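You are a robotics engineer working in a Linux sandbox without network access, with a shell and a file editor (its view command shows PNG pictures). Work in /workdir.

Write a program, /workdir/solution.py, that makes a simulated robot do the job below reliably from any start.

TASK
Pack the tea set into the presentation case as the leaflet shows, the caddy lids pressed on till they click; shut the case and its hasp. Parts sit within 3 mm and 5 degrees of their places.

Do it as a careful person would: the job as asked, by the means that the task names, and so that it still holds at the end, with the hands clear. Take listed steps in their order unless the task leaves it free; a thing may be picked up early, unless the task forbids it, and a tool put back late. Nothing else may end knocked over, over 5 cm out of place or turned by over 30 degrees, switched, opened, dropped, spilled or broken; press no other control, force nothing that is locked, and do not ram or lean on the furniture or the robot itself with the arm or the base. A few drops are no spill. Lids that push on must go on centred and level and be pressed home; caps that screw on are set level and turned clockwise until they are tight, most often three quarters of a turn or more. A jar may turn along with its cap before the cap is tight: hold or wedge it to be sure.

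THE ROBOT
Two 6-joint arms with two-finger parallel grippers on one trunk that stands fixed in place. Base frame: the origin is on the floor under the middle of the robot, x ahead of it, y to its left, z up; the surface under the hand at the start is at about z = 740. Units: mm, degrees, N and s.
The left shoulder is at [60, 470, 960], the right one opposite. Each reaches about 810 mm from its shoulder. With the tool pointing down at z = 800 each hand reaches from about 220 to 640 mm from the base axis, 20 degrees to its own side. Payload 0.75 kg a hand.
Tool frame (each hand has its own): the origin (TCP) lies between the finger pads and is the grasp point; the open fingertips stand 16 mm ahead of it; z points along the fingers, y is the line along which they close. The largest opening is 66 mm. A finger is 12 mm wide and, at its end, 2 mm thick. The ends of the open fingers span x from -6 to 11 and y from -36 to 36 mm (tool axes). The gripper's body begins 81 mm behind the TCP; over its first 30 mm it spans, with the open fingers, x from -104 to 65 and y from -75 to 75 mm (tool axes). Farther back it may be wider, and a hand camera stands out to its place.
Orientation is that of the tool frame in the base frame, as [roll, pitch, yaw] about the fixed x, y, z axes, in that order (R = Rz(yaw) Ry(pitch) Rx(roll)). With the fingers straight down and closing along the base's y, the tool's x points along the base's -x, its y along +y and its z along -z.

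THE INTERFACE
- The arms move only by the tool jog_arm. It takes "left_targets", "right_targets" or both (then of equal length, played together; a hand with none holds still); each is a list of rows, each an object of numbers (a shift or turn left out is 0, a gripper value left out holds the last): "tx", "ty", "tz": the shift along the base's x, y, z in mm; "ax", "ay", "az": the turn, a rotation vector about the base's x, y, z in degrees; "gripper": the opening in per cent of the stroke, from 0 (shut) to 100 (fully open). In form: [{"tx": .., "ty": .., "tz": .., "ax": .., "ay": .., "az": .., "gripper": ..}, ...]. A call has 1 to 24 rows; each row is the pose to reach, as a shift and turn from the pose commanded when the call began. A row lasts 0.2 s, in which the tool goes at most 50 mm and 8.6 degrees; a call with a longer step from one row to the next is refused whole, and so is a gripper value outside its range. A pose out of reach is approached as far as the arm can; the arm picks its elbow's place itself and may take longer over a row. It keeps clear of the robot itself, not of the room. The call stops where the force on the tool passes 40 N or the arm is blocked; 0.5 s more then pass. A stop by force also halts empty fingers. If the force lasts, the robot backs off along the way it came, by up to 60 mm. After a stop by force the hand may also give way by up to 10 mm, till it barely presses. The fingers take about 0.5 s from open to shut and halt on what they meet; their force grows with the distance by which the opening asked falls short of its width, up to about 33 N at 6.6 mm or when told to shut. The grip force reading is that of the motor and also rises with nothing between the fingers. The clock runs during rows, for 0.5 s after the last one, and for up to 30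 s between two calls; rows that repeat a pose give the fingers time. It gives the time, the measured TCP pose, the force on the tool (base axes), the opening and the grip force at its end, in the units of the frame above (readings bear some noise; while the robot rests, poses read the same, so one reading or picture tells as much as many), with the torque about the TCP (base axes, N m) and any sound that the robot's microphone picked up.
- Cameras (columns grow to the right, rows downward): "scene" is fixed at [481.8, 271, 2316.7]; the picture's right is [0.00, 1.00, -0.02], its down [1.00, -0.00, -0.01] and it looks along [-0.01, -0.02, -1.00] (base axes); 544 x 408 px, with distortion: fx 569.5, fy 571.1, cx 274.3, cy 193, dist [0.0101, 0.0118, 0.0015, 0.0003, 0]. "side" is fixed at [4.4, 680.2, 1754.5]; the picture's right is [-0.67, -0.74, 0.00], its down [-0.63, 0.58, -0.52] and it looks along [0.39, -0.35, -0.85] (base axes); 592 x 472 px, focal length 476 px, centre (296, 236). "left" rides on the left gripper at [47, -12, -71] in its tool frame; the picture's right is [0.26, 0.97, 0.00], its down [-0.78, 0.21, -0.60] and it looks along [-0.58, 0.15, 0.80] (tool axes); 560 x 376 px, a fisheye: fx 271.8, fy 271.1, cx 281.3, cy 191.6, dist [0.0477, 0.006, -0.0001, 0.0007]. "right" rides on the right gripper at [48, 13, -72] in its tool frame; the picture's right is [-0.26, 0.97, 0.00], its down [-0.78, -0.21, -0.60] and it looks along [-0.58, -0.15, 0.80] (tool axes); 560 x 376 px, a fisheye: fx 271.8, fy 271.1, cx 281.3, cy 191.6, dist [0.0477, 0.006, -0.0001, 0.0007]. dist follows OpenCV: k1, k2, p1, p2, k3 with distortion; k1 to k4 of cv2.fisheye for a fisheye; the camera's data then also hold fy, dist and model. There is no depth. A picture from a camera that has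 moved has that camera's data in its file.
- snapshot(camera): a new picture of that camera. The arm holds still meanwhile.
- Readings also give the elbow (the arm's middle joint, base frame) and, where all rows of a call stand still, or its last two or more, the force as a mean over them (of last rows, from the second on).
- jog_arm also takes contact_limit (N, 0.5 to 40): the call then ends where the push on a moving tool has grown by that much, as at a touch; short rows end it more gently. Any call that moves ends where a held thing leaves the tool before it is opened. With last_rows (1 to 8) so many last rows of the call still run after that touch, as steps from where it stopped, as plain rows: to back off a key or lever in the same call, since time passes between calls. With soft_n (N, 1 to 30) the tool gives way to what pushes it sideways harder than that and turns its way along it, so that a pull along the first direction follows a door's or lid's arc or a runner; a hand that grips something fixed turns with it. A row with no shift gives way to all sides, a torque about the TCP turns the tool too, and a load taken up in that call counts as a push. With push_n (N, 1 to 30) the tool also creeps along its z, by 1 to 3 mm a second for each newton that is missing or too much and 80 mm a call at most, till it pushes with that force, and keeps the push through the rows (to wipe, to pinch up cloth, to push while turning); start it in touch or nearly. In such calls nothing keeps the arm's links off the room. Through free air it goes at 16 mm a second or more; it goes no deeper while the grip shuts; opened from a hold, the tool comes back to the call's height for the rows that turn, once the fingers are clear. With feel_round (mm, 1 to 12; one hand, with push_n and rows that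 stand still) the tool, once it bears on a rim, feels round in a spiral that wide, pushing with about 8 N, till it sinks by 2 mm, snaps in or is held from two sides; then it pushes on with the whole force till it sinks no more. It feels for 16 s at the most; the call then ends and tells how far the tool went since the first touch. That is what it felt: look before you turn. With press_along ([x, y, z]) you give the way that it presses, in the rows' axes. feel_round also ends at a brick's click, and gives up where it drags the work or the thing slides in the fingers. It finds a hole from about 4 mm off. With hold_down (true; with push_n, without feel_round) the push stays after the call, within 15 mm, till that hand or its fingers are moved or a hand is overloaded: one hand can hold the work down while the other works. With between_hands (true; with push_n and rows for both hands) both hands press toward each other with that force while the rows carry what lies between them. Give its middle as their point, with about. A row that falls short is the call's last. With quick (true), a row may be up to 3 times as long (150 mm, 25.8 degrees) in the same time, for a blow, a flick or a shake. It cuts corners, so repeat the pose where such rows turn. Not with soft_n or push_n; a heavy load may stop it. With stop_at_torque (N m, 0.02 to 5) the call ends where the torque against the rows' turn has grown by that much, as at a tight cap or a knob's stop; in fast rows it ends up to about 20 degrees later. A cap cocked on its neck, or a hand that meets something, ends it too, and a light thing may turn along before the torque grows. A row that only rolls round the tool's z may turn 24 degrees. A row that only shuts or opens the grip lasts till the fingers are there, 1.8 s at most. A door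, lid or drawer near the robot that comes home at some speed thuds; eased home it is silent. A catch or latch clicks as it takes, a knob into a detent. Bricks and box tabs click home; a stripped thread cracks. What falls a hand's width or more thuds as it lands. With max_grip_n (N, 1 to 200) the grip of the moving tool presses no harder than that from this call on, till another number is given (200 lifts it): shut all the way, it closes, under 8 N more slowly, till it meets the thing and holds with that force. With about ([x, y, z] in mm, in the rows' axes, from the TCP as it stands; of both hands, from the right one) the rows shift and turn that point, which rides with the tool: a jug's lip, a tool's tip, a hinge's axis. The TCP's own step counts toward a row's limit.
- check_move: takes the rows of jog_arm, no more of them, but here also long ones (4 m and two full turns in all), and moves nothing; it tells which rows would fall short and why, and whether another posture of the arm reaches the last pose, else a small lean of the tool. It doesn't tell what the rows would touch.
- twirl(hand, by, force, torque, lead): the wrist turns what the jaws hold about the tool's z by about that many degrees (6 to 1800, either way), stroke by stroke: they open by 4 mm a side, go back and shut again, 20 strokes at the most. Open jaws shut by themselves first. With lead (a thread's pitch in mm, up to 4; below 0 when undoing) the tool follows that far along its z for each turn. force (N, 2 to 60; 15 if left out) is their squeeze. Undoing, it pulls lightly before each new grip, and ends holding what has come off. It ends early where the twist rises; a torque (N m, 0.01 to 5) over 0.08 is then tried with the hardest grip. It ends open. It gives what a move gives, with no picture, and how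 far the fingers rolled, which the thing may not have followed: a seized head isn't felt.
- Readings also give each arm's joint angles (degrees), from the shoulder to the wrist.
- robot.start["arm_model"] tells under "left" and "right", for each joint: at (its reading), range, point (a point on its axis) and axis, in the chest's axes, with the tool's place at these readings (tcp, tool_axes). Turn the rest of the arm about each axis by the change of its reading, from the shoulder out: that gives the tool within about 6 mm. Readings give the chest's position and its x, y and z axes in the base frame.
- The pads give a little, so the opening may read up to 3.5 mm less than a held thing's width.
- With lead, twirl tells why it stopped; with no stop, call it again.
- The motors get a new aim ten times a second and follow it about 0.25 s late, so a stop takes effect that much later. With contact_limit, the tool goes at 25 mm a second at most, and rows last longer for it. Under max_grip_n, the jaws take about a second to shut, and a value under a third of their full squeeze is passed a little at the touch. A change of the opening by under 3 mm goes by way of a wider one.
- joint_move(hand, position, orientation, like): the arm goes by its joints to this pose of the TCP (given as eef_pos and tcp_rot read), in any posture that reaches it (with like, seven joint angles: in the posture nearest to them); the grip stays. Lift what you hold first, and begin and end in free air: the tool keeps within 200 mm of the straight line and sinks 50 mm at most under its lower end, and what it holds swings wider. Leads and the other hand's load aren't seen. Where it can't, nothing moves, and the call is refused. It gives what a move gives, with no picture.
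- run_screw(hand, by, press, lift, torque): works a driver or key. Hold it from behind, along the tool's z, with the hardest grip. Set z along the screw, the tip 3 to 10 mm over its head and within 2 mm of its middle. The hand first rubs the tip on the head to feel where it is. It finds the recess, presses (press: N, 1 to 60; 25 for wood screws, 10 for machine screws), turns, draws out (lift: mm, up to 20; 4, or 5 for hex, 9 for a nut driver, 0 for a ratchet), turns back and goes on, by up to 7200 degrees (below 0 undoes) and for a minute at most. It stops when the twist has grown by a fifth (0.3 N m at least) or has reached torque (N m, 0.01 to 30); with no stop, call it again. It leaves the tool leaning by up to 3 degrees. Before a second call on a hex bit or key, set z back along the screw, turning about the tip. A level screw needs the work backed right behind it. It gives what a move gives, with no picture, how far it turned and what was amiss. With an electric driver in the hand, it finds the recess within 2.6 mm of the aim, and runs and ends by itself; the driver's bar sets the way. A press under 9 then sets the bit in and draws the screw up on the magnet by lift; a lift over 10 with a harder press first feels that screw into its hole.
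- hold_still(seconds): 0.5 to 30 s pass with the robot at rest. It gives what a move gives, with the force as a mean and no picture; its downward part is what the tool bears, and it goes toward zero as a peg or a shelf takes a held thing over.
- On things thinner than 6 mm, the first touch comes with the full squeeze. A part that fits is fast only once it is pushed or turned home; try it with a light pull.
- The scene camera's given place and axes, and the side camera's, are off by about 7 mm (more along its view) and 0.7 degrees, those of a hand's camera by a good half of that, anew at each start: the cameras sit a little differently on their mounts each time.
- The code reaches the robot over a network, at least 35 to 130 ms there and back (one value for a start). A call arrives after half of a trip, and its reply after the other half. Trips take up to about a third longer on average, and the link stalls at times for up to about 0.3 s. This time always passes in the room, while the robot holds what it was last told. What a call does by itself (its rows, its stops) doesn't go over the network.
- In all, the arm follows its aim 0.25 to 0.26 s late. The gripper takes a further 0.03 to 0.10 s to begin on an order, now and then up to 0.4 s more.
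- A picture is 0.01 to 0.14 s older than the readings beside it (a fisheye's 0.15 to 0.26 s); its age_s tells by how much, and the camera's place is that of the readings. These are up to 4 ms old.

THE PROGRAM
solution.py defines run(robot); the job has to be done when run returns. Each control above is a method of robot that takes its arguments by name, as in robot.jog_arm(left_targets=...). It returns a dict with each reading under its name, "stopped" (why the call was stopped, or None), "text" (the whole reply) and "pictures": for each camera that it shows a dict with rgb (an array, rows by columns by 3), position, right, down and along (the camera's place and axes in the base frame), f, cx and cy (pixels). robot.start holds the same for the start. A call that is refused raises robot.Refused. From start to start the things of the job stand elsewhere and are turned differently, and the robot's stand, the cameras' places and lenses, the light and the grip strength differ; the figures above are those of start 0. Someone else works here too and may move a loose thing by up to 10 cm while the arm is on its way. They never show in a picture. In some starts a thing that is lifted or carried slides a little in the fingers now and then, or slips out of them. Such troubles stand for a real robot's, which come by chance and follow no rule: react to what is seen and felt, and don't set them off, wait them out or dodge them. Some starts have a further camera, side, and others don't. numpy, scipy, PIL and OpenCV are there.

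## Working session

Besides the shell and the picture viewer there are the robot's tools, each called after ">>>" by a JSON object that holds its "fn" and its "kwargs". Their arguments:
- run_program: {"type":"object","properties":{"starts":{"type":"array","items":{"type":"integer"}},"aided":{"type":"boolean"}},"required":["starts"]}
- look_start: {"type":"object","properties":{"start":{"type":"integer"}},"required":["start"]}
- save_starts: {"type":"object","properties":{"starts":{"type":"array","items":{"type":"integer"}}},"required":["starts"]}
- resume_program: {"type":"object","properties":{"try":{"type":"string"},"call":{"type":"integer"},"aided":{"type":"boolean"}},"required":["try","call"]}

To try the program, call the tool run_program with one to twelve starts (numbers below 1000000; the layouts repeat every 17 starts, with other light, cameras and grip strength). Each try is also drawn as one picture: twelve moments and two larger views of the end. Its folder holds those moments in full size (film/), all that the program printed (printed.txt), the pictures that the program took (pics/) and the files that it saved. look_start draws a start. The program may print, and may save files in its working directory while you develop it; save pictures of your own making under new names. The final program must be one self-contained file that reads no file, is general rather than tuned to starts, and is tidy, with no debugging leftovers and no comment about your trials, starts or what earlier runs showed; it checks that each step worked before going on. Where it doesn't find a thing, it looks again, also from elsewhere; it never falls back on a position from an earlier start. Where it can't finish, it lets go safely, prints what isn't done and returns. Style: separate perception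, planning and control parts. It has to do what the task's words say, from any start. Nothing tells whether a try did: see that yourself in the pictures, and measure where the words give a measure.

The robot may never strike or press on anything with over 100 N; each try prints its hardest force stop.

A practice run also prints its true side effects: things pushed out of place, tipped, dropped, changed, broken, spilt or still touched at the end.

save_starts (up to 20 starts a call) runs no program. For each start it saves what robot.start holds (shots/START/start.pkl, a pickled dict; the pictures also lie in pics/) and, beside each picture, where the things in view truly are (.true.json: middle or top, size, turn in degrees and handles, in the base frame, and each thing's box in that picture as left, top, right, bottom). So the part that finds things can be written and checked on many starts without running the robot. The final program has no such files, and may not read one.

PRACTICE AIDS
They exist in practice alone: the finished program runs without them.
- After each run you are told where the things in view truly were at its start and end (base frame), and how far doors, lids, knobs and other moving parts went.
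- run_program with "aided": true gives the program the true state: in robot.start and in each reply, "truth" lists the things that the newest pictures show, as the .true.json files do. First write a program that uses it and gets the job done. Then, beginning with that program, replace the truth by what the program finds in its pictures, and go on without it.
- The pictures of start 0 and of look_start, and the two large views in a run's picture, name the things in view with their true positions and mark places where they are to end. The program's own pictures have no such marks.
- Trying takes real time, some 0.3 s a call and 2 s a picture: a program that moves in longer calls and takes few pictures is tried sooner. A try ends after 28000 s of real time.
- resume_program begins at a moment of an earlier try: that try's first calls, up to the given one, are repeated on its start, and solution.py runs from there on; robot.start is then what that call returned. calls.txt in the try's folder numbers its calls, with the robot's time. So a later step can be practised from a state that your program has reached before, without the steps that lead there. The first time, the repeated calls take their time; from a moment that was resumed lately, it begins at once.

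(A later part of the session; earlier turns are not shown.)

>>> {"fn": "run_program", "kwargs": {"starts": [108,105,102,104,100], "aided": true}}

```text
start 108: the program ran to its end; ended at 413 s after 245 calls; force stops 0; side effects: none; picture: runs/049_start108/film.png
truly, at the start (base frame, mm): presentation case middle [566.0, 143.0, 762.0], turned 175.0 degrees; teapot middle [445.0, 588.0, 773.0], turned -163.0 degrees; infuser middle [428.0, 456.0, 764.0], turned -47.0 degrees; teapot lid middle [516.0, 371.0, 760.0], turned 2.0 degrees; pitcher middle [616.0, 381.0, 773.0], turned 14.0 degrees; tea sieve middle [351.0, 479.0, 757.0], turned -91.0 degrees; red caddy middle [447.0, 385.0, 777.0], turned 16.0 degrees; green caddy middle [617.0, 453.0, 777.0], turned -100.0 degrees; bamboo saucer middle [369.0, -102.0, 755.0], turned -6.0 degrees; flowered cup middle [487.0, -137.0, 765.0], turned 10.0 degrees; bamboo saucer middle [360.0, -188.0, 755.0], turned 152.0 degrees; flowered cup middle [374.0, -283.0, 765.0], turned -149.0 degrees; bamboo saucer middle [592.0, -314.0, 755.0], turned 75.0 degrees; flowered cup middle [603.0, -112.0, 765.0], turned 145.0 degrees; bamboo saucer middle [546.0, -230.0, 755.0], turned 107.0 degrees; flowered cup middle [722.0, -201.0, 757.0], turned 136.0 degrees
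truly, at the end (base frame, mm): presentation case middle [475.0, 135.0, 762.0], turned -88.0 degrees; teapot middle [527.0, 227.0, 774.0], turned -87.0 degrees; infuser middle [526.0, 226.0, 785.0], turned -148.0 degrees; teapot lid middle [526.0, 226.0, 808.0], turned -132.0 degrees; pitcher middle [531.0, 124.0, 777.0], turned -112.0 degrees; tea sieve middle [530.0, 124.0, 801.0], turned 128.0 degrees; red caddy middle [533.0, 63.0, 781.0], turned -58.0 degrees; green caddy middle [535.0, 11.0, 781.0], turned -172.0 degrees; bamboo saucer middle [369.0, -102.0, 755.0], turned -6.0 degrees; flowered cup middle [487.0, -137.0, 765.0], turned 10.0 degrees; bamboo saucer middle [360.0, -188.0, 755.0], turned 152.0 degrees; flowered cup middle [374.0, -283.0, 765.0], turned -149.0 degrees; bamboo saucer middle [592.0, -314.0, 755.0], turned 75.0 degrees; flowered cup middle [603.0, -112.0, 765.0], turned 145.0 degrees; bamboo saucer middle [546.0, -230.0, 755.0], turned 107.0 degrees; flowered cup middle [722.0, -201.0, 757.0], turned 136.0 degrees
FAILED enough
calls 245 cpu 36 case [475.5 139.1] -87.83576538693275 missing []

start 105: the program ran to its end; ended at 612 s after 358 calls; force stops 0; side effects: none; picture: runs/049_start105/film.png
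truly, at the start (base frame, mm): presentation case middle [521.0, 20.0, 762.0], turned -90.0 degrees; teapot middle [356.0, 286.0, 773.0], turned -147.0 degrees; infuser middle [598.0, 255.0, 764.0], turned 56.0 degrees; teapot lid middle [506.0, 322.0, 760.0], turned -47.0 degrees; pitcher middle [406.0, 383.0, 773.0], turned 7.0 degrees; tea sieve middle [598.0, 532.0, 749.0], turned 171.0 degrees; red caddy middle [586.0, 393.0, 777.0], turned 163.0 degrees; green caddy middle [318.0, 392.0, 769.0], turned 156.0 degrees; bamboo saucer middle [512.0, -291.0, 755.0], turned -178.0 degrees; flowered cup middle [348.0, -109.0, 757.0], turned 157.0 degrees; bamboo saucer middle [379.0, -334.0, 755.0], turned 75.0 degrees; flowered cup middle [765.0, -260.0, 757.0], turned 16.0 degrees; bamboo saucer middle [527.0, -199.0, 755.0], turned -45.0 degrees; flowered cup middle [312.0, -240.0, 759.0], turned -35.0 degrees; bamboo saucer middle [638.0, -409.0, 755.0], turned 30.0 degrees; flowered cup middle [535.0, -456.0, 759.0], turned 0.0 degrees
truly, at the end (base frame, mm): presentation case middle [467.0, 24.0, 762.0], turned -90.0 degrees; teapot middle [523.0, 115.0, 774.0], turned -91.0 degrees; infuser middle [523.0, 113.0, 785.0], turned 151.0 degrees; teapot lid middle [523.0, 112.0, 808.0], turned -159.0 degrees; pitcher middle [521.0, 11.0, 777.0], turned -93.0 degrees; tea sieve middle [521.0, 12.0, 801.0], turned 127.0 degrees; red caddy middle [524.0, -49.0, 781.0], turned 116.0 degrees; green caddy middle [523.0, -101.0, 781.0], turned 19.0 degrees; bamboo saucer middle [512.0, -291.0, 755.0], turned -178.0 degrees; flowered cup middle [404.0, -233.0, 765.0], turned 146.0 degrees; bamboo saucer middle [379.0, -334.0, 755.0], turned 75.0 degrees; flowered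 cup middle [765.0, -260.0, 757.0], turned 16.0 degrees; bamboo saucer middle [527.0, -199.0, 755.0], turned -45.0 degrees; flowered cup middle [312.0, -240.0, 759.0], turned -35.0 degrees; bamboo saucer middle [638.0, -409.0, 755.0], turned 30.0 degrees; flowered cup middle [535.0, -456.0, 759.0], turned 0.0 degrees
FAILED enough
calls 358 cpu 61 case [476.2  25.4] -90.04229301548324 missing []

start 102: the program ran to its end; ended at 657 s after 338 calls; force stops 0; side effects: none; picture: runs/049_start102/film.png
truly, at the start (base frame, mm): presentation case middle [495.0, 180.0, 762.0], turned -9.0 degrees; teapot middle [343.0, 543.0, 773.0], turned -90.0 degrees; infuser middle [256.0, 389.0, 757.0], turned 88.0 degrees; teapot lid middle [622.0, 674.0, 752.0], turned -16.0 degrees; pitcher middle [424.0, 557.0, 773.0], turned -70.0 degrees; tea sieve middle [494.0, 405.0, 757.0], turned 65.0 degrees; red caddy middle [580.0, 601.0, 777.0], turned -177.0 degrees; green caddy middle [595.0, 396.0, 777.0], turned -166.0 degrees; bamboo saucer middle [328.0, -13.0, 754.0], turned -47.0 degrees; flowered cup middle [619.0, 2.0, 757.0], turned 177.0 degrees; bamboo saucer middle [395.0, -332.0, 747.0], turned -3.0 degrees; flowered cup middle [570.0, -162.0, 765.0], turned -88.0 degrees; bamboo saucer middle [430.0, -61.0, 755.0], turned -90.0 degrees; flowered cup middle [401.0, -224.0, 765.0], turned -98.0 degrees; bamboo saucer middle [381.0, -142.0, 755.0], turned -2.0 degrees; flowered cup middle [684.0, -176.0, 757.0], turned -161.0 degrees
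truly, at the end (base frame, mm): presentation case middle [451.0, 170.0, 762.0], turned -91.0 degrees; teapot middle [507.0, 261.0, 774.0], turned -91.0 degrees; infuser middle [507.0, 258.0, 785.0], turned -26.0 degrees; teapot lid middle [508.0, 259.0, 808.0], turned 20.0 degrees; pitcher middle [505.0, 158.0, 777.0], turned -159.0 degrees; tea sieve middle [506.0, 158.0, 801.0], turned -99.0 degrees; red caddy middle [507.0, 96.0, 781.0], turned 86.0 degrees; green caddy middle [506.0, 45.0, 781.0], turned 19.0 degrees; bamboo saucer middle [328.0, -13.0, 754.0], turned -47.0 degrees; flowered cup middle [527.0, -308.0, 757.0], turned -134.0 degrees; bamboo saucer middle [395.0, -332.0, 747.0], turned -3.0 degrees; flowered cup middle [569.0, -162.0, 765.0], turned -88.0 degrees; bamboo saucer middle [430.0, -61.0, 755.0], turned -90.0 degrees; flowered cup middle [401.0, -225.0, 765.0], turned -98.0 degrees; bamboo saucer middle [380.0, -143.0, 755.0], turned -2.0 degrees; flowered cup middle [684.0, -176.0, 757.0], turned -161.0 degrees
packing the green caddy: the left arm finds no free way
FAILED enough
calls 338 cpu 92 case [463.8 163.6] -91.32825244289758 missing []

start 104: the program ran to its end; ended at 726 s after 424 calls; force stops 0; side effects: none; picture: runs/049_start104/film.png
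truly, at the start (base frame, mm): presentation case middle [589.0, 69.0, 762.0], turned 10.0 degrees; teapot middle [468.0, 587.0, 765.0], turned -178.0 degrees; infuser middle [483.0, 262.0, 764.0], turned 94.0 degrees; teapot lid middle [292.0, 313.0, 760.0], turned -73.0 degrees; pitcher middle [331.0, 576.0, 765.0], turned -131.0 degrees; tea sieve middle [322.0, 172.0, 749.0], turned 132.0 degrees; red caddy middle [584.0, 303.0, 777.0], turned -26.0 degrees; green caddy middle [293.0, 380.0, 777.0], turned 95.0 degrees; bamboo saucer middle [551.0, -339.0, 755.0], turned 54.0 degrees; flowered cup middle [335.0, -46.0, 757.0], turned -35.0 degrees; bamboo saucer middle [296.0, -313.0, 755.0], turned 132.0 degrees; flowered cup middle [529.0, -445.0, 757.0], turned -9.0 degrees; bamboo saucer middle [514.0, -177.0, 755.0], turned 8.0 degrees; flowered cup middle [330.0, -222.0, 765.0], turned -14.0 degrees; bamboo saucer middle [447.0, -333.0, 755.0], turned 143.0 degrees; flowered cup middle [714.0, -213.0, 757.0], turned 158.0 degrees
truly, at the end (base frame, mm): presentation case middle [481.0, 61.0, 762.0], turned -86.0 degrees; teapot middle [530.0, 153.0, 774.0], turned -89.0 degrees; infuser middle [530.0, 152.0, 785.0], turned -133.0 degrees; teapot lid middle [529.0, 152.0, 808.0], turned -167.0 degrees; pitcher middle [537.0, 52.0, 777.0], turned -133.0 degrees; tea sieve middle [538.0, 52.0, 801.0], turned 78.0 degrees; red caddy middle [542.0, -10.0, 781.0], turned 148.0 degrees; green caddy middle [545.0, -59.0, 781.0], turned 45.0 degrees; bamboo saucer middle [551.0, -339.0, 755.0], turned 54.0 degrees; flowered cup middle [335.0, -46.0, 757.0], turned -35.0 degrees; bamboo saucer middle [296.0, -313.0, 755.0], turned 132.0 degrees; flowered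 cup middle [529.0, -445.0, 757.0], turned -9.0 degrees; bamboo saucer middle [514.0, -177.0, 755.0], turned 8.0 degrees; flowered cup middle [330.0, -222.0, 765.0], turned -14.0 degrees; bamboo saucer middle [447.0, -333.0, 755.0], turned 143.0 degrees; flowered cup middle [714.0, -213.0, 757.0], turned 158.0 degrees
packing the red caddy: the red caddy is not where it was
FAILED enough
calls 424 cpu 76 case [499.5  62.8] -86.2494780744699 missing []

start 100: the program ran to its end; ended at 728 s after 401 calls; force stops 0; side effects: none; picture: runs/049_start100/film.png
truly, at the start (base frame, mm): presentation case middle [622.0, 218.0, 762.0], turned -19.0 degrees; teapot middle [351.0, 570.0, 773.0], turned 34.0 degrees; infuser middle [476.0, 544.0, 764.0], turned 95.0 degrees; teapot lid middle [635.0, 439.0, 760.0], turned -101.0 degrees; pitcher middle [386.0, 372.0, 765.0], turned -11.0 degrees; tea sieve middle [649.0, 719.0, 749.0], turned -121.0 degrees; red caddy middle [569.0, 496.0, 777.0], turned -156.0 degrees; green caddy middle [495.0, 466.0, 777.0], turned 64.0 degrees; bamboo saucer middle [374.0, 240.0, 747.0], turned 64.0 degrees; flowered cup middle [660.0, -52.0, 765.0], turned -87.0 degrees; bamboo saucer middle [671.0, -163.0, 755.0], turned 129.0 degrees; flowered cup middle [323.0, -19.0, 757.0], turned -164.0 degrees; bamboo saucer middle [420.0, -1.0, 755.0], turned -159.0 degrees; flowered cup middle [554.0, -251.0, 757.0], turned 93.0 degrees; bamboo saucer middle [373.0, 108.0, 747.0], turned 6.0 degrees; flowered cup middle [379.0, -184.0, 765.0], turned -166.0 degrees
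truly, at the end (base frame, mm): presentation case middle [477.0, 216.0, 762.0], turned -88.0 degrees; teapot middle [527.0, 309.0, 774.0], turned -87.0 degrees; infuser middle [529.0, 308.0, 785.0], turned -56.0 degrees; teapot lid middle [529.0, 307.0, 808.0], turned 15.0 degrees; pitcher middle [533.0, 205.0, 777.0], turned -58.0 degrees; tea sieve middle [532.0, 206.0, 801.0], turned -180.0 degrees; red caddy middle [535.0, 146.0, 781.0], turned 128.0 degrees; green caddy middle [537.0, 92.0, 781.0], turned 9.0 degrees; bamboo saucer middle [415.0, 479.0, 755.0], turned 111.0 degrees; flowered cup middle [660.0, -52.0, 765.0], turned -87.0 degrees; bamboo saucer middle [671.0, -163.0, 755.0], turned 129.0 degrees; flowered cup middle [323.0, -19.0, 757.0], turned -164.0 degrees; bamboo saucer middle [420.0, -1.0, 755.0], turned -159.0 degrees; flowered cup middle [554.0, -251.0, 757.0], turned 93.0 degrees; bamboo saucer middle [391.0, 729.0, 747.0], turned 80.0 degrees; flowered cup middle [379.0, -184.0, 765.0], turned -166.0 degrees
packing the sieve: the sieve is not where it was
packing the green lid: the green lid cannot be taken as it lies
FAILED enough
calls 401 cpu 76 case [481.3 212.1] -88.4520088011137 missing []
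```

```bash
cd /workdir; for s in 108 105 102 104 100; do echo "=========== $s"; grep -E "^ leg|trouble|held .*(caddy|red lid|green lid)|'case'" runs/049_start$s/log.txt | cut -c1-190; done
```

```text
=========== 108
 leg teapot left risk 0.50 lean 0 tilt 0 final
 leg pitcher left risk 0.20 lean 0 tilt 0 final
 leg infuser left risk 0.19 lean 0 tilt 0 final
 leg sieve left risk 0.20 lean 0 tilt 0 final
 leg teapot lid left risk 0.19 lean 1 tilt 1 final
 leg red caddy left risk 0.35 lean 10 tilt 0 final
   held #167 red caddy merit 0.74 d [ 0.2 -0.3  0.4  0.3  0.1  0. ] tilt 0.2 {'c': '51/57', 'r': '26/27'} 
   held #169 red caddy merit 0.73 d [ 0. -0. -0.  0. -0. -0.] tilt 0.2 {'c': '39/44', 'r': '22/23'} 
 leg green caddy left risk 0.78 lean 20 tilt 0 final
   held #190 green caddy merit 0.76 d [-0.2  0.9 -0.4  0.2  0.2  0. ] tilt 0.2 {'c': '54/68', 'r': '12/13'} 
   held #192 green caddy merit 0.73 d [ 0.   0.2  0.1  0.1 -0.1 -0. ] tilt 0.8 {'c': '45/52', 'r': '18/19'} 
 leg red lid left risk 0.33 lean 20 tilt 0 final
   held #211 red lid merit 0.85 d [-0.3  0.7 -0.2 -0.   0.4  0.1] tilt 0.4 {'c': '61/66', 'r': '19/20'} 
   held #213 red lid merit 0.85 d [-0.1  0.1  0.1  0.   0.1  0. ] tilt 0.7 {'c': '58/64', 'r': '16/17'} 
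 leg green lid left risk 0.45 lean 11 tilt 21 final
   held #233 green lid merit 0.85 d [-0.3  1.1  1.3 -3.  -0.5  0.1] tilt 3.2 {'c': '49/55', 'r': '11/12'} 
   held #235 green lid merit 0.85 d [ 0.  -0.1 -0.1 -0.2  0.   0. ] tilt 0.4 {'c': '51/57', 'r': '17/18'} 
=========== 105
 leg teapot left risk 0.59 lean 10 tilt 0 final
 leg pitcher left risk 0.43 lean 20 tilt 0 final
 leg infuser left risk 0.28 lean 10 tilt 0 final
 leg sieve left risk 0.38 lean 20 tilt 0 final
 leg teapot lid left risk 0.23 lean 0 tilt 0 final
 leg red caddy left risk 0.77 lean 0 tilt 0 [337.5   5.7 740. ]
   held #216 red caddy merit 0.81 d [-0.2  0.4  1.5  0.5  0.3  0. ] tilt 0.8 {'c': '64/67'} 
 leg red caddy right risk 0.41 lean 20 tilt 0 final
   held #233 red caddy merit 0.77 d [ 0.6  0.9  0.6 -0.1  0.4 -0.1] tilt 0.6 {'c': '62/67', 'r': '7/9'} 
   held #235 red caddy merit 0.74 d [ 0.  0. -0.  0.  0. -0.] tilt 0.3 {'c': '59/64', 'r': '6/8'} 
 leg green caddy left risk 0.69 lean 0 tilt 0 [337.5   5.5 740. ]
   held #252 green caddy merit 0.82 d [ 0.3 -0.4  0.7  0.1  0.2  0. ] tilt 0.4 {'c': '104/109', 'r': '9/11'} 
 leg green caddy right risk 0.34 lean 0 tilt 0 final
   held #270 green caddy merit 0.84 d [-0.2  0.  -0.3  0.8  0.3 -0. ] tilt 0.8 {'c': '62/70', 'r': '31/33'} 
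   held #272 green caddy merit 0.83 d [ 0.1  0.   0.   0.  -0.2 -0. ] tilt 0.5 {'c': '50/61', 'r': '22/23'} 
 leg red lid left risk 0.75 lean 0 tilt 0 [338.3   6.  740. ]
   held #290 red lid merit 0.86 d [ 0.1 -0.1  0.9  0.3  1.  -0. ] tilt 0.9 {'c': '35/39', 'l': '5/6'} 
 leg red lid right risk 0.38 lean 20 tilt 0 final
   held #306 red lid merit 0.81 d [ 0.8  1.2  0.9  0.7  0.5 -0.3] tilt 0.8 {'c': '40/47', 'r': '6/7'} 
   held #308 red lid merit 0.80 d [ 0.2 -0.   0.   0.5 -0.4  0. ] tilt 0.5 {'c': '35/43', 'r': '8/9'} 
 leg green lid left risk 0.85 lean 10 tilt 0 [338.4   5.9 740. ]
   held #330 green lid merit 0.84 d [ 0.2 -0.1  0.7  0.   0.  -0. ] tilt 0.0 {'c': '54/57'} 
 leg green lid right risk 0.37 lean 20 tilt 0 final
   held #348 green lid merit 0.82 d [-0.3 -0.4  0.1  0.5  0.6 -0.3] tilt 0.6 {'c': '46/52', 'r': '21/22'} 
   held #350 green lid merit 0.81 d [ 0.  -0.1  0.1 -0.1 -0.2  0.1] tilt 0.0 {'c': '43/49', 'r': '20/21'} 
=========== 102
 leg teapot left risk 0.51 lean 0 tilt 0 final
 leg pitcher left risk 0.17 lean 0 tilt 0 final
 leg infuser left risk 0.73 lean 9 tilt 91 [478.2 569.8 765. ]
 leg infuser left risk 0.72 lean 40 tilt 80 final
 leg sieve left risk 0.19 lean 0 tilt 0 final
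 leg teapot lid left risk 0.28 lean 10 tilt 0 final
 leg red caddy left risk 0.24 lean 10 tilt 0 final
   held #234 red caddy merit 0.75 d [ 0.1 -0.3  0.3  0.1  0.3  0.1] tilt 0.4 {'c': '48/51', 'r': '12/15'} 
   held #236 red caddy merit 0.74 d [ 0.1  0.1 -0.   0.1 -0.1 -0. ] tilt 0.2 {'c': '33/38', 'r': '13/14'} 
 leg green caddy left risk 0.41 lean 10 tilt 0 final
!! trouble: the left arm finds no free way 
   held #259 green caddy merit 0.76 d [ 1.  -0.5 -0.6  0.4  0.4  0. ] tilt 0.6 {'l': '56/57'} 
 leg green caddy left risk 0.43 lean 10 tilt 0 final
   held #276 green caddy merit 0.84 d [ 0.1 -0.4 -0.  -0.8 -0.1 -0. ] tilt 0.7 {'c': '105/128', 'r': '27/28'} 
   held #278 green caddy merit 0.83 d [-0.   0.  -0.1  0.   0.  -0. ] tilt 0.2 {'c': '81/96', 'r': '21/22'} 
 leg red lid left risk 0.28 lean 10 tilt 0 final
   held #302 red lid merit 0.76 d [ 0.4 -0.9  0.9  0.4  0.3  0.1] tilt 0.8 {'c': '138/147', 'r': '13/14'} 
   held #304 red lid merit 0.78 d [ 0.1 -0.1  0.2 -0.5  0.2  0.1] tilt 0.5 {'c': '115/123', 'r': '11/13'} 
 leg green lid left risk 0.45 lean 20 tilt 0 final
   held #326 green lid merit 0.81 d [ 0.1 -0.4  1.  -1.1 -0.4 -0. ] tilt 1.0 {'c': '71/83', 'r': '32/37'} 
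   held #328 green lid merit 0.82 d [ 0.1 -0.1  0.2 -0.4 -0.3 -0.1] tilt 0.7 {'c': '58/71', 'r': '29/31'} 
=========== 104
   held #71 red caddy merit 0.83 d [ 0.9 -0.  -0.2 -0.2  0.2 -0. ] tilt 0.5 {'l': '41/42'} 
 leg teapot left risk 0.58 lean 0 tilt 0 final
 leg teapot left risk 0.54 lean 10 tilt 0 final
 leg pitcher left risk 0.38 lean 20 tilt 0 final
 leg pitcher left risk 0.38 lean 20 tilt 0 final
 leg infuser left risk 0.21 lean 0 tilt 0 final
 leg sieve left risk 0.35 lean 20 tilt 0 final
 leg teapot lid left risk 0.19 lean 0 tilt 0 final
 leg red caddy left risk 1.11 lean 0 tilt 0 [344.4  33.5 740. ]
   held #242 red caddy merit 0.80 d [-0.   0.2  0.3  0.4  0.3  0. ] tilt 0.6 {'c': '68/71', 'r': '17/19'} 
 leg red caddy right risk 0.75 lean 30 tilt 0 final
!! trouble: the red caddy is not where it was 
 leg red caddy right risk 0.72 lean 30 tilt 0 final
   held #294 red caddy merit 0.73 d [ 1.   1.5  0.4  1.4 -0.7 -0. ] tilt 2.0 {'c': '143/153'} 
   held #296 red caddy merit 0.73 d [-0.1 -0.4  0.  -0.4  0.2  0. ] tilt 0.1 {'c': '129/139'} 
 leg green caddy left risk 0.84 lean 0 tilt 0 [343.2  33.  740. ]
   held #318 green caddy merit 0.62 d [-1.   1.4 -1.9 -0.1 -0.1  0. ] tilt 0.0 {'c': '54/57', 'r': '12/13'} 
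 leg green caddy right risk 0.47 lean 20 tilt 0 final
   held #336 green caddy merit 0.75 d [-0.6 -1.2 -0.1 -0.4  0.   0.1] tilt 0.4 {'c': '60/66', 'r': '17/18'} 
   held #338 green caddy merit 0.72 d [-0.   0.  -0.1 -0.1  0.  -0. ] tilt 0.2 {'c': '61/65', 'r': '15/16'} 
 leg red lid left risk 0.86 lean 11 tilt 19 final
 leg red lid left risk 0.81 lean 12 tilt 18 final
   held #360 red lid merit 0.85 d [ 0.4 -1.4  1.2  1.3 -0.4 -0.3] tilt 1.5 {'c': '50/62', 'r': '15/16'} 
   held #362 red lid merit 0.84 d [-0.  -0.1 -0.1 -0.2  0.   0.1] tilt 0.6 {'c': '31/40', 'r': '19/21'} 
 leg green lid left risk 0.75 lean 0 tilt 0 [343.1  33.  740. ]
   held #381 green lid merit 0.83 d [-0.2  0.1  0.3  0.3  1.1  0. ] tilt 1.1 {'c': '54/57'} 
 leg green lid right risk 0.40 lean 20 tilt 0 final
   held #401 green lid merit 0.82 d [-1.5 -1.6  1.1  0.5  0.8 -0.4] tilt 1.0 {'c': '64/69', 'r': '17/18'} 
   held #403 green lid merit 0.83 d [ 0.2  0.1 -0.1  0.5 -0.3 -0. ] tilt 0.2 {'c': '56/61', 'r': '16/17'} 
   held #413 green lid merit 0.81 d [-0.3 -0.3  0.3 -0.8  0.5  0. ] tilt 0.6 {'c': '53/59', 'r': '15/16'} 
=========== 100
 leg teapot left risk 0.49 lean 0 tilt 0 final
 leg pitcher left risk 0.17 lean 0 tilt 0 final
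 leg infuser left risk 0.19 lean 0 tilt 0 final
 leg sieve left risk 0.36 lean 20 tilt 0 final
!! trouble: the sieve is not where it was 
 leg sieve left risk 0.40 lean 20 tilt 0 final
 leg teapot lid left risk 0.37 lean 20 tilt 0 final
 leg red caddy left risk 0.20 lean 0 tilt 0 final
   held #286 red caddy merit 0.73 d [ 0.  -0.7  1.8 -1.3 -0.2  0. ] tilt 1.3 {'c': '44/48', 'r': '7/8'} 
   held #288 red caddy merit 0.78 d [-0.1  0.  -0.8  1.6  0.6  0. ] tilt 1.4 {'c': '43/52', 'r': '7/8'} 
 leg green caddy left risk 0.28 lean 10 tilt 0 final
 leg green caddy left risk 0.28 lean 10 tilt 0 final
   held #311 green caddy merit 0.73 d [ 0.1 -0.2  0.2  0.2  0.4  0.1] tilt 0.3 {'c': '60/64', 'r': '21/22'} 
   held #313 green caddy merit 0.74 d [-0. -0. -0. -0.  0.  0.] tilt 0.2 {'c': '55/61', 'r': '21/22'} 
 leg red lid left risk 0.27 lean 10 tilt 0 final
   held #332 red lid merit 0.74 d [ 0.2 -0.1  1.  -0.4 -0.2  0. ] tilt 0.5 {'c': '132/147', 'r': '8/13'} 
   held #334 red lid merit 0.75 d [-0.1 -0.  -0.1 -0.1  0.1  0. ] tilt 0.6 {'c': '118/133', 'r': '6/7'} 
!! trouble: the green lid cannot be taken as it lies 
 leg green lid left risk 0.31 lean 10 tilt 0 final
   held #388 green lid merit 0.82 d [-0.2  0.3  0.8  0.   0.   0. ] tilt 0.2 {'c': '48/58', 'r': '25/29'} 
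   held #390 green lid merit 0.83 d [ 0.1 -0.2 -0.2 -0.1 -0.7 -0.1] tilt 0.5 {'c': '51/57', 'r': '4/6'} 
```

```bash
cd /workdir; cat src/n_rig.py src/k_plan.py
```

```text
class Rig:
    """Both arms, with their cameras, in the world."""

    def __init__(self, robot):
        self.robot = robot
        self.calibration = Calibration(robot.start, {side: Linkage(robot.start, side) for side in SIDES})
        self.world = World(self.calibration)
        self.eyes = Eyes(robot, self.world)
        self.arms = [Arm(robot, side, self.calibration) for side in SIDES]
        self.vain_eyes = []  # where the cameras were in searches that have left a part missing

    def other(self, arm):
        return self.arms[arm is self.arms[0]]

    def parking_pose(self, arm):
        middle = self.world.middle[1]
        y = max(middle + 380.0, 430.0) if arm.side == 'left' else max(middle - 480.0, -470.0)
        azimuth = arm.linkage.azimuth(vec(330.0, y, 0.0))
        return pose(arm.linkage.shoulder + 265.0 * bearing(azimuth), tool_axes(azimuth))

    def parked_hand(self, arm):
        return block(*HAND_BOUNDS, self.parking_pose(arm))

    def solids_for(self, arm, but=()):
        """All that the arm has to keep clear of, the other hand as it is parked included."""
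        return self.world.solids(but) + [self.parked_hand(self.other(arm))]

    def admits(self, arm, poses, room):
        """Which poses leave so much room to the arm with its hand open, and are like none that it has failed at."""
        good = arm_room(arm.linkage, poses, hand_balls(FULL_GAP), self.solids_for(arm)) > room
        good &= arm.linkage.solve(poses)[1] > 8.0
        for T in arm.shunned:
            good &= ~are_alike(poses, T)
        return good

    def is_parked(self, arm):
        return norm(arm.miss(self.parking_pose(arm))) < 30.0

    def park(self, arm):
        if not self.is_parked(arm):
            solids = self.world.solids([arm.load]) + [block(*HAND_BOUNDS, self.other(arm).pose)]
            self._go(arm, self.parking_pose(arm), solids, None if arm.load else FULL_GAP)

    def park_both(self):
        for arm in self.arms:
            self.park(arm)

    def travel(self, arm, goal, gap=None):
        """Takes the hand and its load to a pose, after the other one has made way."""
        self.park(self.other(arm))
        self._go(arm, goal, self.solids_for(arm, [arm.load]), gap)

    def _go(self, arm, goal, solids, gap):
        """Follows a route; if it can be, a load stays well over the table."""
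        over_table = self.world.edge + 70.0 if arm.load else -np.inf
        limits = [(20.0, over_table), (12.0, over_table)] + [(12.0, -np.inf)] * bool(arm.load) + [(5.0, -np.inf)]
        routes = (plan_route(arm.linkage, arm.pose, goal, arm.balls(gap or 0.0), solids, *limit) for limit in limits)
        route = next(filter(None, routes), None)
        if not route or arm.follow(route, rest=2, gap=gap)['stopped'] or arm.settle(goal, 12.0, tries=1) > 15.0:
            arm.shunned.append(goal)
            raise Trouble('the %s arm %s' % (arm.side, 'was held up on its way' if route else 'finds no free way'))

    def take_hold(self, arm, grasp, width, force):
        """Shuts the fingers on the case or on something packed; the grasp is given in the case's frame."""
        world = self.world
        self.travel(arm, backed_off(world.case @ grasp, HOVER), width + OPEN_PLAY)
        self.check_case(arm)
        arm.follow([backed_off(world.case @ grasp, 20.0)], rest=2)
        self.check_case(arm)
        if not arm.reach_in(world.case @ grasp, 20.0):
            raise Trouble('the case cannot be reached as it was seen')
        arm.set_gap(0.0, max_grip_n=force)
        say('   grip', arm.miss(world.case @ grasp), 'gap', arm.gap)  #DEV
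        if abs(arm.gap - width) > 6.0:
            raise Trouble('the fingers have missed their hold')

    def check_case(self, arm):
        if 'case' in self.eyes.look(arm).astray:
            raise Trouble('the case is not where it was')

    def get_bearings(self):
        """Moves the hands aside and finds the case and the boards; gives the view from above."""
        world, pictures = self.world, self.robot.start['pictures']
        if not world.board_names and not world.survey_from_above(self.eyes.overhead(pictures['scene'])):
            raise Trouble('the case or a board is not in sight')
        self.park_both()
        return self.eyes.find_landmarks()

    def take_stock(self):
        """Looks for the parts whose places are not known, and takes closer looks at whatever is in doubt."""
        world = self.world
        world.unknown = []
        views = self.survey(self.busy_points(self.get_bearings()))
        visited = []
        for rounds_left in (3, 2, 1, 0):
            found, doubtful = find_parts(world, views)
            fresh = [spot for spot in doubtful if all(norm(spot - other) > 25.0 for other in visited)]
            unsure = [part for part in found
                      if rounds_left and any(norm((part.middle - spot)[:2]) < 35.0 for spot in fresh)]
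            world.parts += [part for part in found if part not in unsure]
            say('  stock', [(p.shape.name, round(p.merit, 2), p.middle.round(), round(p.tilt)) for p in found if p.merit < 0.7 or len(found) < 4], 'unsure', len(unsure), 'spots', len(fresh), 'missing', [s.name for s in world.missing()])  #DEV
            world.unknown = [spot for spot in doubtful if world.missing()
                             and all(norm((part.middle - spot)[:2]) > 35.0 for part in world.parts)]
            if not world.missing() or not fresh or not rounds_left:
                break
            for spot in fresh[:len(world.missing()) + 1]:
                visited.append(spot)
                views += self.close_looks(spot)
        self.vain_eyes = self.vain_eyes + [view.eye for view in views] if world.missing() else []

    def close_looks(self, spot):
        """Up to two close views of a spot, from different sides."""
        options = []
        for arm in self.arms:
            poses = close_viewpoints(arm.linkage, spot + 10.0 * UP)
            eyes = (poses @ self.calibration.mount(arm.side))[:, :3, 3]
            good = self.admits(arm, poses, 14.0) & ~self.world.behind_case(eyes, spot[None], 10.0)[:, 0]
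            options += [(arm, T, unit(eye - spot)) for T, eye in zip(poses[good], eyes[good])]
        views = []
        while options and len(views) < 2:
            arm, T, sight = max(options, key=lambda option: option[2][2] - 0.1 * self.is_parked(option[0]))
            options = [option for option in options if angle_between(option[2], sight) > 28.0]
            self.travel(arm, T, FULL_GAP)
            views.append(self.eyes.look(arm))
        return views

    def outlooks(self, arm, points):
        """The poses from which the arm's camera can look down at the table, each with how well it shows each point."""
        poses = viewpoints(arm.linkage)
        poses = poses[self.admits(arm, poses, 25.0)]
        cameras = poses @ self.calibration.mount(arm.side)
        return poses, np.concatenate([sight_quality(self.world, self.eyes.blank[arm.side], cameras[i:i + 100], points)
                                      for i in range(0, len(poses), 100)])

    def acquaint(self, arm):
        """Takes the view that shows most of the landmarks, to learn the arm's errors."""
        world = self.world
        points = np.vstack([apply(T, world.landmark_outline(name, 900.0 * UP).point[::3] + UP)
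                            for name, T in world.landmarks().items()])
        poses, qualities = self.outlooks(arm, points)
        self.travel(arm, poses[np.sqrt(qualities).sum(1).argmax()], FULL_GAP)
        return self.eyes.look(arm)

    def survey(self, points, most=16):
        """Takes views till each point has been shown well twice; gives the views."""
        options = [(arm, T, quality) for arm in self.arms for T, quality in zip(*self.outlooks(arm, points))]
        qualities = np.array([option[2] for option in options])
        places = np.array([T[:3, 3] for _, T, _ in options])
        eyes = np.array([(T @ self.calibration.mount(arm.side))[:3, 3] for arm, T, _ in options])
        for eye in self.vain_eyes:
            qualities[np.linalg.norm(eyes - eye, axis=1) < 70.0] *= 0.5
        chosen, need, enough = [], np.full(len(points), 2.0), max(0.03 * len(points), 1.5)
        while len(chosen) < most:
            gains = np.minimum(qualities, need) @ np.minimum(need, 1.5)
            if gains.max() < enough:
                break
            best = gains.argmax()
            chosen.append(options[best][:2])
            need = np.maximum(need - qualities[best], 0.0)
            nearby = np.linalg.norm(places - places[best], axis=1) < 90.0
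            qualities[nearby] *= np.where(qualities[best] > 0.2, 0.2, 1.0)
        views = []
        for arm in sorted(self.arms, key=self.is_parked):
            poses = [T for owner, T in chosen if owner is arm]
            if not self.world.parts:
                views.append(self.acquaint(arm))
            while poses:
                ways = [norm((arm.linkage.solve(T)[0] - arm.angles) * vec(2, 2, 2, 1, 1, 0.5)) for T in poses]
                T = poses.pop(np.argmin(ways))
                if self.admits(arm, T[None], 12.0)[0]:
                    self.travel(arm, T, FULL_GAP)
                    views.append(self.eyes.look(arm))
        for view in views:
            self.eyes.relocate(view)
        return views

    def busy_points(self, view):
        """Points of the work area in which an overhead view shows neither bare ground nor a known part."""
        chart, world = Chart(view, TABLE_Z + 15.0), self.world
        known = np.zeros_like(view.hidden)
        for hull in world.covers():
            paint_hull(known, view, hull)
        busy = ~among(chart.labels, (TABLE, BOARD)) & (sample(grown(known, 2), view.project(chart.points)) == 0)
        busy = cv2.dilate(cv2.morphologyEx(np.uint8(busy), cv2.MORPH_OPEN, np.ones((3, 3))), np.ones((5, 5)))
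        points = chart.points[::5, ::5][busy[::5, ::5] > 0]
        points = points[world.in_work_area(points) & ~world.over_case(points, 15.0)]
        in_case = apply(world.case, [(x, y, INSERT_TOP) for x in range(-140, 141, 35) for y in range(-80, 81, 40)])
        return np.vstack([points, in_case]) if world.parts else points

# ======================================================================
# Planning: room for the arm, routes and viewpoints
# ======================================================================

FAR = 40.0


class Trouble(Exception):
    """A step did not work out."""


class Lost(Trouble):
    """A part is no longer where it was thought to be."""

    def __init__(self, part, how):
        super().__init__('the %s %s' % (part.shape.name, how))
        self.part = part


def between(a, b, shift_step, turn_step):
    """Poses on the straight way from a to b, without a."""
    d = difference(b, a)
    count = max(1, math.ceil(max(norm(d[:3]) / shift_step, norm(d[3:]) / turn_step)))
    return [moved(a, d * i / count) for i in range(1, count + 1)]


def are_alike(poses, T):
    """Which of the poses lie within a hand's width and some 25 degrees of T."""
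    near = np.linalg.norm(poses[:, :3, 3] - T[:3, 3], axis=1) < 100.0
    return near & (np.sum(poses[:, :3, :3] * T[:3, :3], (1, 2)) > 2.8)


def room_of(points, radii, solids):
    """For each row of balls, the least distance to the solids, up to FAR."""
    room = np.full(points.shape[:-1], FAR)
    radii = np.broadcast_to(radii, room.shape)
    reach = FAR + radii.max()
    low, high = points.min(1) - reach, points.max(1) + reach
    for solid in solids:
        near = np.flatnonzero(np.all((low < solid.high) & (high > solid.low), 1))
        if len(near):
            room[near] = np.minimum(room[near], solid.distance(apply(solid.to_own, points[near])) - radii[near])
    return room.min(1)


def arm_room(linkage, poses, balls, solids):
    """The room that the arm, and the balls that ride with its tool, have at each pose; far below 0 out of reach."""
    poses = np.reshape(poses, (-1, 4, 4))
    angles, spare = linkage.solve(poses)
    room = np.full(len(poses), -1000.0)
    within = spare > 0
    if within.any():
        hand = balls[:, :3] @ np.swapaxes(poses[within, :3, :3], 1, 2) + poses[within, None, :3, 3]
        room[within] = np.minimum(room_of(*linkage.balls(angles[within]), solids), room_of(hand, balls[:, 3], solids))
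    return room


def swing(linkage, a, b, pace=(34.0, 6.7)):
    """Poses from a to b, without a, as the joints turn together; they lie at most a pace (mm, degrees) apart."""
    begin, end = linkage.solve(np.array([a, b]))[0]
    shares = np.linspace(0.0, 1.0, 41)
    poses = linkage.tool(begin + shares[:, None] * (end - begin))
    steps = np.array([difference(second, first) for first, second in zip(poses, poses[1:])])
    paces = np.max([np.linalg.norm(steps[:, :3], axis=1) / pace[0], np.linalg.norm(steps[:, 3:], axis=1) / pace[1],
                    np.full(40, np.abs(end - begin).max() / 40 / 8.0) + 1e-6], 0)
    total = np.r_[0.0, np.cumsum(paces)]
    shares = np.interp(np.linspace(0.0, total[-1], math.ceil(total[-1]) + 1)[1:], total, shares)
    return list(linkage.tool(begin + shares[:, None] * (end - begin)))


def raised(linkage, T, level, pull):
    """The pose lifted to the level and drawn toward the shoulder, by more where it would be out of reach."""
    inward = -bearing(linkage.azimuth(T[:3, 3]))
    for more in range(0, 200, 15):
        via = shifted(T, UP * max(level - T[2, 3], 0.0) + inward * (pull + more))
        if linkage.solve(via)[1] > 0.5:
            return via
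    return T


def detours(linkage, start, goal):
    """The corners of ways between two poses, the lowest and straightest first.

    The last ones swing inward before the arm stretches or folds, which takes the elbow round things at its side.
    """
    def swung(T, azimuth):
        return turned_about(T, linkage.shoulder, turn_z(azimuth - linkage.azimuth(T[:3, 3])))

    lowest, inward = min(start[2, 3], goal[2, 3]), -np.sign(linkage.shoulder[1])
    options = [(lift, pulls) for lift in (0, 20, 45, 70, 100, 140, 190, 250, 310)
               for pulls in ((0, 0), (70, 70), (0, 110), (110, 0), (160, 160))]
    options.sort(key=lambda option: option[0] + 0.6 * sum(option[1]))
    for swerve in (None, 0.0, 15.0, 30.0, 45.0):
        for lift, pulls in options:
            ends = [raised(linkage, T, lowest + lift, pull) if lift or pull else T
                    for T, pull in zip((start, goal), pulls)]
            if swerve is None:
                yield ends
            elif not any(pulls):
                azimuth = inward * (max(inward * linkage.azimuth(T[:3, 3]) for T in ends) + swerve)
                yield [ends[0], swung(ends[0], azimuth), swung(ends[1], azimuth), ends[1]]


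def plan_route(linkage, start, goal, balls, solids, margin, nearest):
    """The lowest way between two poses that keeps the margin and has no x under nearest, as far as its ends allow."""
    nearest = min(nearest, start[0, 3] - 6.0, goal[0, 3] - 6.0)
    end_room = arm_room(linkage, [start, goal], balls, solids)
    if end_room[1] < -100:
        return None
    end_room[0] = max(end_room[0], -100)
    for corners in detours(linkage, start, goal):
        first, last, pairs = corners[0], corners[-1], list(zip(corners, corners[1:]))
        poses = np.array(between(start, first, 15.0, 6.0)
                         + [T for pair in pairs for T in swing(linkage, *pair, (25.0, 8.0))]
                         + between(last, goal, 15.0, 6.0))
        if poses[:, 0, 3].min() < nearest:
            continue
        from_ends = np.array([np.linalg.norm(poses[:, :3, 3] - T[:3, 3], axis=1) for T in (start, goal)])
        needed = np.minimum(margin, np.min(end_room[:, None] + 0.15 * from_ends, 0) - 1.0)
        room = arm_room(linkage, poses, balls, solids)
        if end_room[0] <= -100:
            room[from_ends[0] < 20.0] = FAR
        if np.all(room > np.maximum(needed, -50.0)):
            swings = [T for pair in pairs for T in swing(linkage, *pair) + [pair[1]] * (pair[1] is not goal)]
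            return [first] * (2 if first is not start else 0) + swings + [goal] * (last is not goal)
    return None


def sight_quality(world, blank, cameras, points):
    """How well each camera pose shows each point (0 to 1); blank is a view that tells which pixels are hidden."""
    eyes = cameras[:, :3, 3]
    offsets = points - eyes[:, None]
    distance = np.linalg.norm(offsets, axis=-1)
    free = sample(blank.inset, blank.lens.project(offsets @ cameras[:, :3, :3]), 0.0)
    quality = np.clip(free * distance / blank.lens.f[0] / 35.0, 0, 1) * np.clip(330.0 / distance, 0, 1) ** 2
    quality *= np.clip((-offsets[..., 2] / distance - 0.5) / 0.2, 0, 1)
    return quality * ~world.behind_case(eyes, points)


def viewpoints(linkage):
    """Poses of the tool from which its camera looks down at the table."""
    poses = [pose(linkage.shoulder * vec(1, 1, 0) + distance * bearing(azimuth) + height * UP,
                  tool_axes(azimuth, lean, roll))
             for distance, lean in ((240, -8), (310, 0), (380, 0), (450, 0), (520, 5), (590, 15))
             for azimuth in range(-75, 76, 10) for height in (930.0, 1000.0) for roll in (0, -55, 55)]
    return np.array([T for T in poses if T[0, 3] > 220])


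def close_viewpoints(linkage, spot):
    """Poses of the tool from which its camera has a close view of the spot."""
    return np.array([pose(spot, tool_axes(linkage.azimuth(spot) + skew, lean)) @ pose(vec(25.0, 0.0, -110.0))
                     for skew in range(-120, 121, 30) for lean in (0, 20, 40, 55)])
```

```bash
cd /workdir; grep -n "#DEV" src/*.py | grep -v "say(" | cut -c1-170; for s in 108 105 102; do paste <(head -400 runs/048_start$s/calls.txt) <(head -400 runs/049_start$s/calls.txt) | awk '$4!=$8{print; n++} n>2{exit}'; done; paste <(head -12 runs/048_start108/calls.txt) <(head -12 runs/049_start108/calls.txt); cat runs/048_start108/pics/000_left.json; echo; cat runs/049_start108/pics/000_left.json; cmp runs/048_start108/pics/000_left.png runs/049_start108/pics/000_left.png; grep -c "case is not" runs/04[0-7]*/printed.txt | grep -v ":0"
```

```text
src/a_base.py:2:import time  #DEV
src/m_control.py:81:        self.force = np.array(reading[self.side + '_force'], float)  #DEV
src/o_handle.py:59:        dev_view('hover', view, seen, part)  #DEV
src/o_handle.py:101:            hold = arm.hold  #DEV
src/o_handle.py:103:            dev_view('held', view, part, Part(part.shape, arm.pose @ hold))  #DEV
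src/o_handle.py:184:        dev_view('left', view, seen, part)  #DEV
src/o_handle.py:198:        if views: dev_view('left', views[0], seen, part)  #DEV
src/o_handle.py:203:            dev_view('again', views[-1], seen, part)  #DEV
src/o_handle.py:238:        if any(part.place for part in self.world.parts): return True  #DEV
src/o_handle.py:277:        case = world.case  #DEV
src/o_shut.py:16:        dev_note('hasp', view, world)  #DEV
src/o_shut.py:55:            dev_snap(self.rig, arm)  #DEV
src/o_shut.py:77:        dev_note('hasp', view, self.world)  #DEV
src/p_job.py:47:                checkpoint(self, what)  #DEV
src/p_job.py:53:                dev_trouble(mishap)  #DEV
34 57.0 s snapshot	34 72.6 s jog_arm
35 71.3 s jog_arm	35 72.6 s snapshot
39 78.3 s snapshot	39 76.8 s jog_arm
21 41.5 s jog_arm	21 35.7 s snapshot
22 41.6 s snapshot	22 37.6 s jog_arm
42 97.2 s jog_arm	42 94.9 s snapshot
24 51.6 s snapshot	24 52.1 s jog_arm
25 53.8 s jog_arm	25 52.2 s snapshot
26 53.9 s snapshot	26 54.4 s jog_arm
1 5.2 s jog_arm	1 5.3 s jog_arm
2 7.6 s jog_arm	2 7.6 s jog_arm
3 7.6 s snapshot	3 7.7 s snapshot
4 12.3 s jog_arm	4 12.3 s jog_arm
5 12.4 s snapshot	5 12.4 s snapshot
6 16.1 s jog_arm	6 14.9 s jog_arm
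7 16.1 s snapshot	7 15.0 s snapshot
8 19.3 s jog_arm	8 17.5 s jog_arm
9 19.3 s snapshot	9 17.5 s snapshot
10 21.8 s jog_arm	10 19.8 s jog_arm
11 21.8 s snapshot	11 19.9 s snapshot
12 24.9 s jog_arm	12 24.8 s jog_arm
{"position": [288.1, 97.2, 1060.2], "right": [-0.2524, 0.9676, 0.0138], "down": [0.7827, 0.1957, 0.5908], "along": [0.569, 0.1599, -0.8066], "f": 271.8, "cx": 281.3, "cy": 191.6, "fy": 271.1, "dist": [0.0477, 0.006, -0.0001, 0.0007], "model": "fisheye", "age_s": 0.208}
{"position": [288.1, 97.2, 1060.2], "right": [-0.2524, 0.9676, 0.0138], "down": [0.7827, 0.1957, 0.5908], "along": [0.569, 0.1599, -0.8066], "f": 271.8, "cx": 281.3, "cy": 191.6, "fy": 271.1, "dist": [0.0477, 0.006, -0.0001, 0.0007], "model": "fisheye", "age_s": 0.208}runs/048_start108/pics/000_left.png runs/049_start108/pics/000_left.png differ: byte 48, line 3
```

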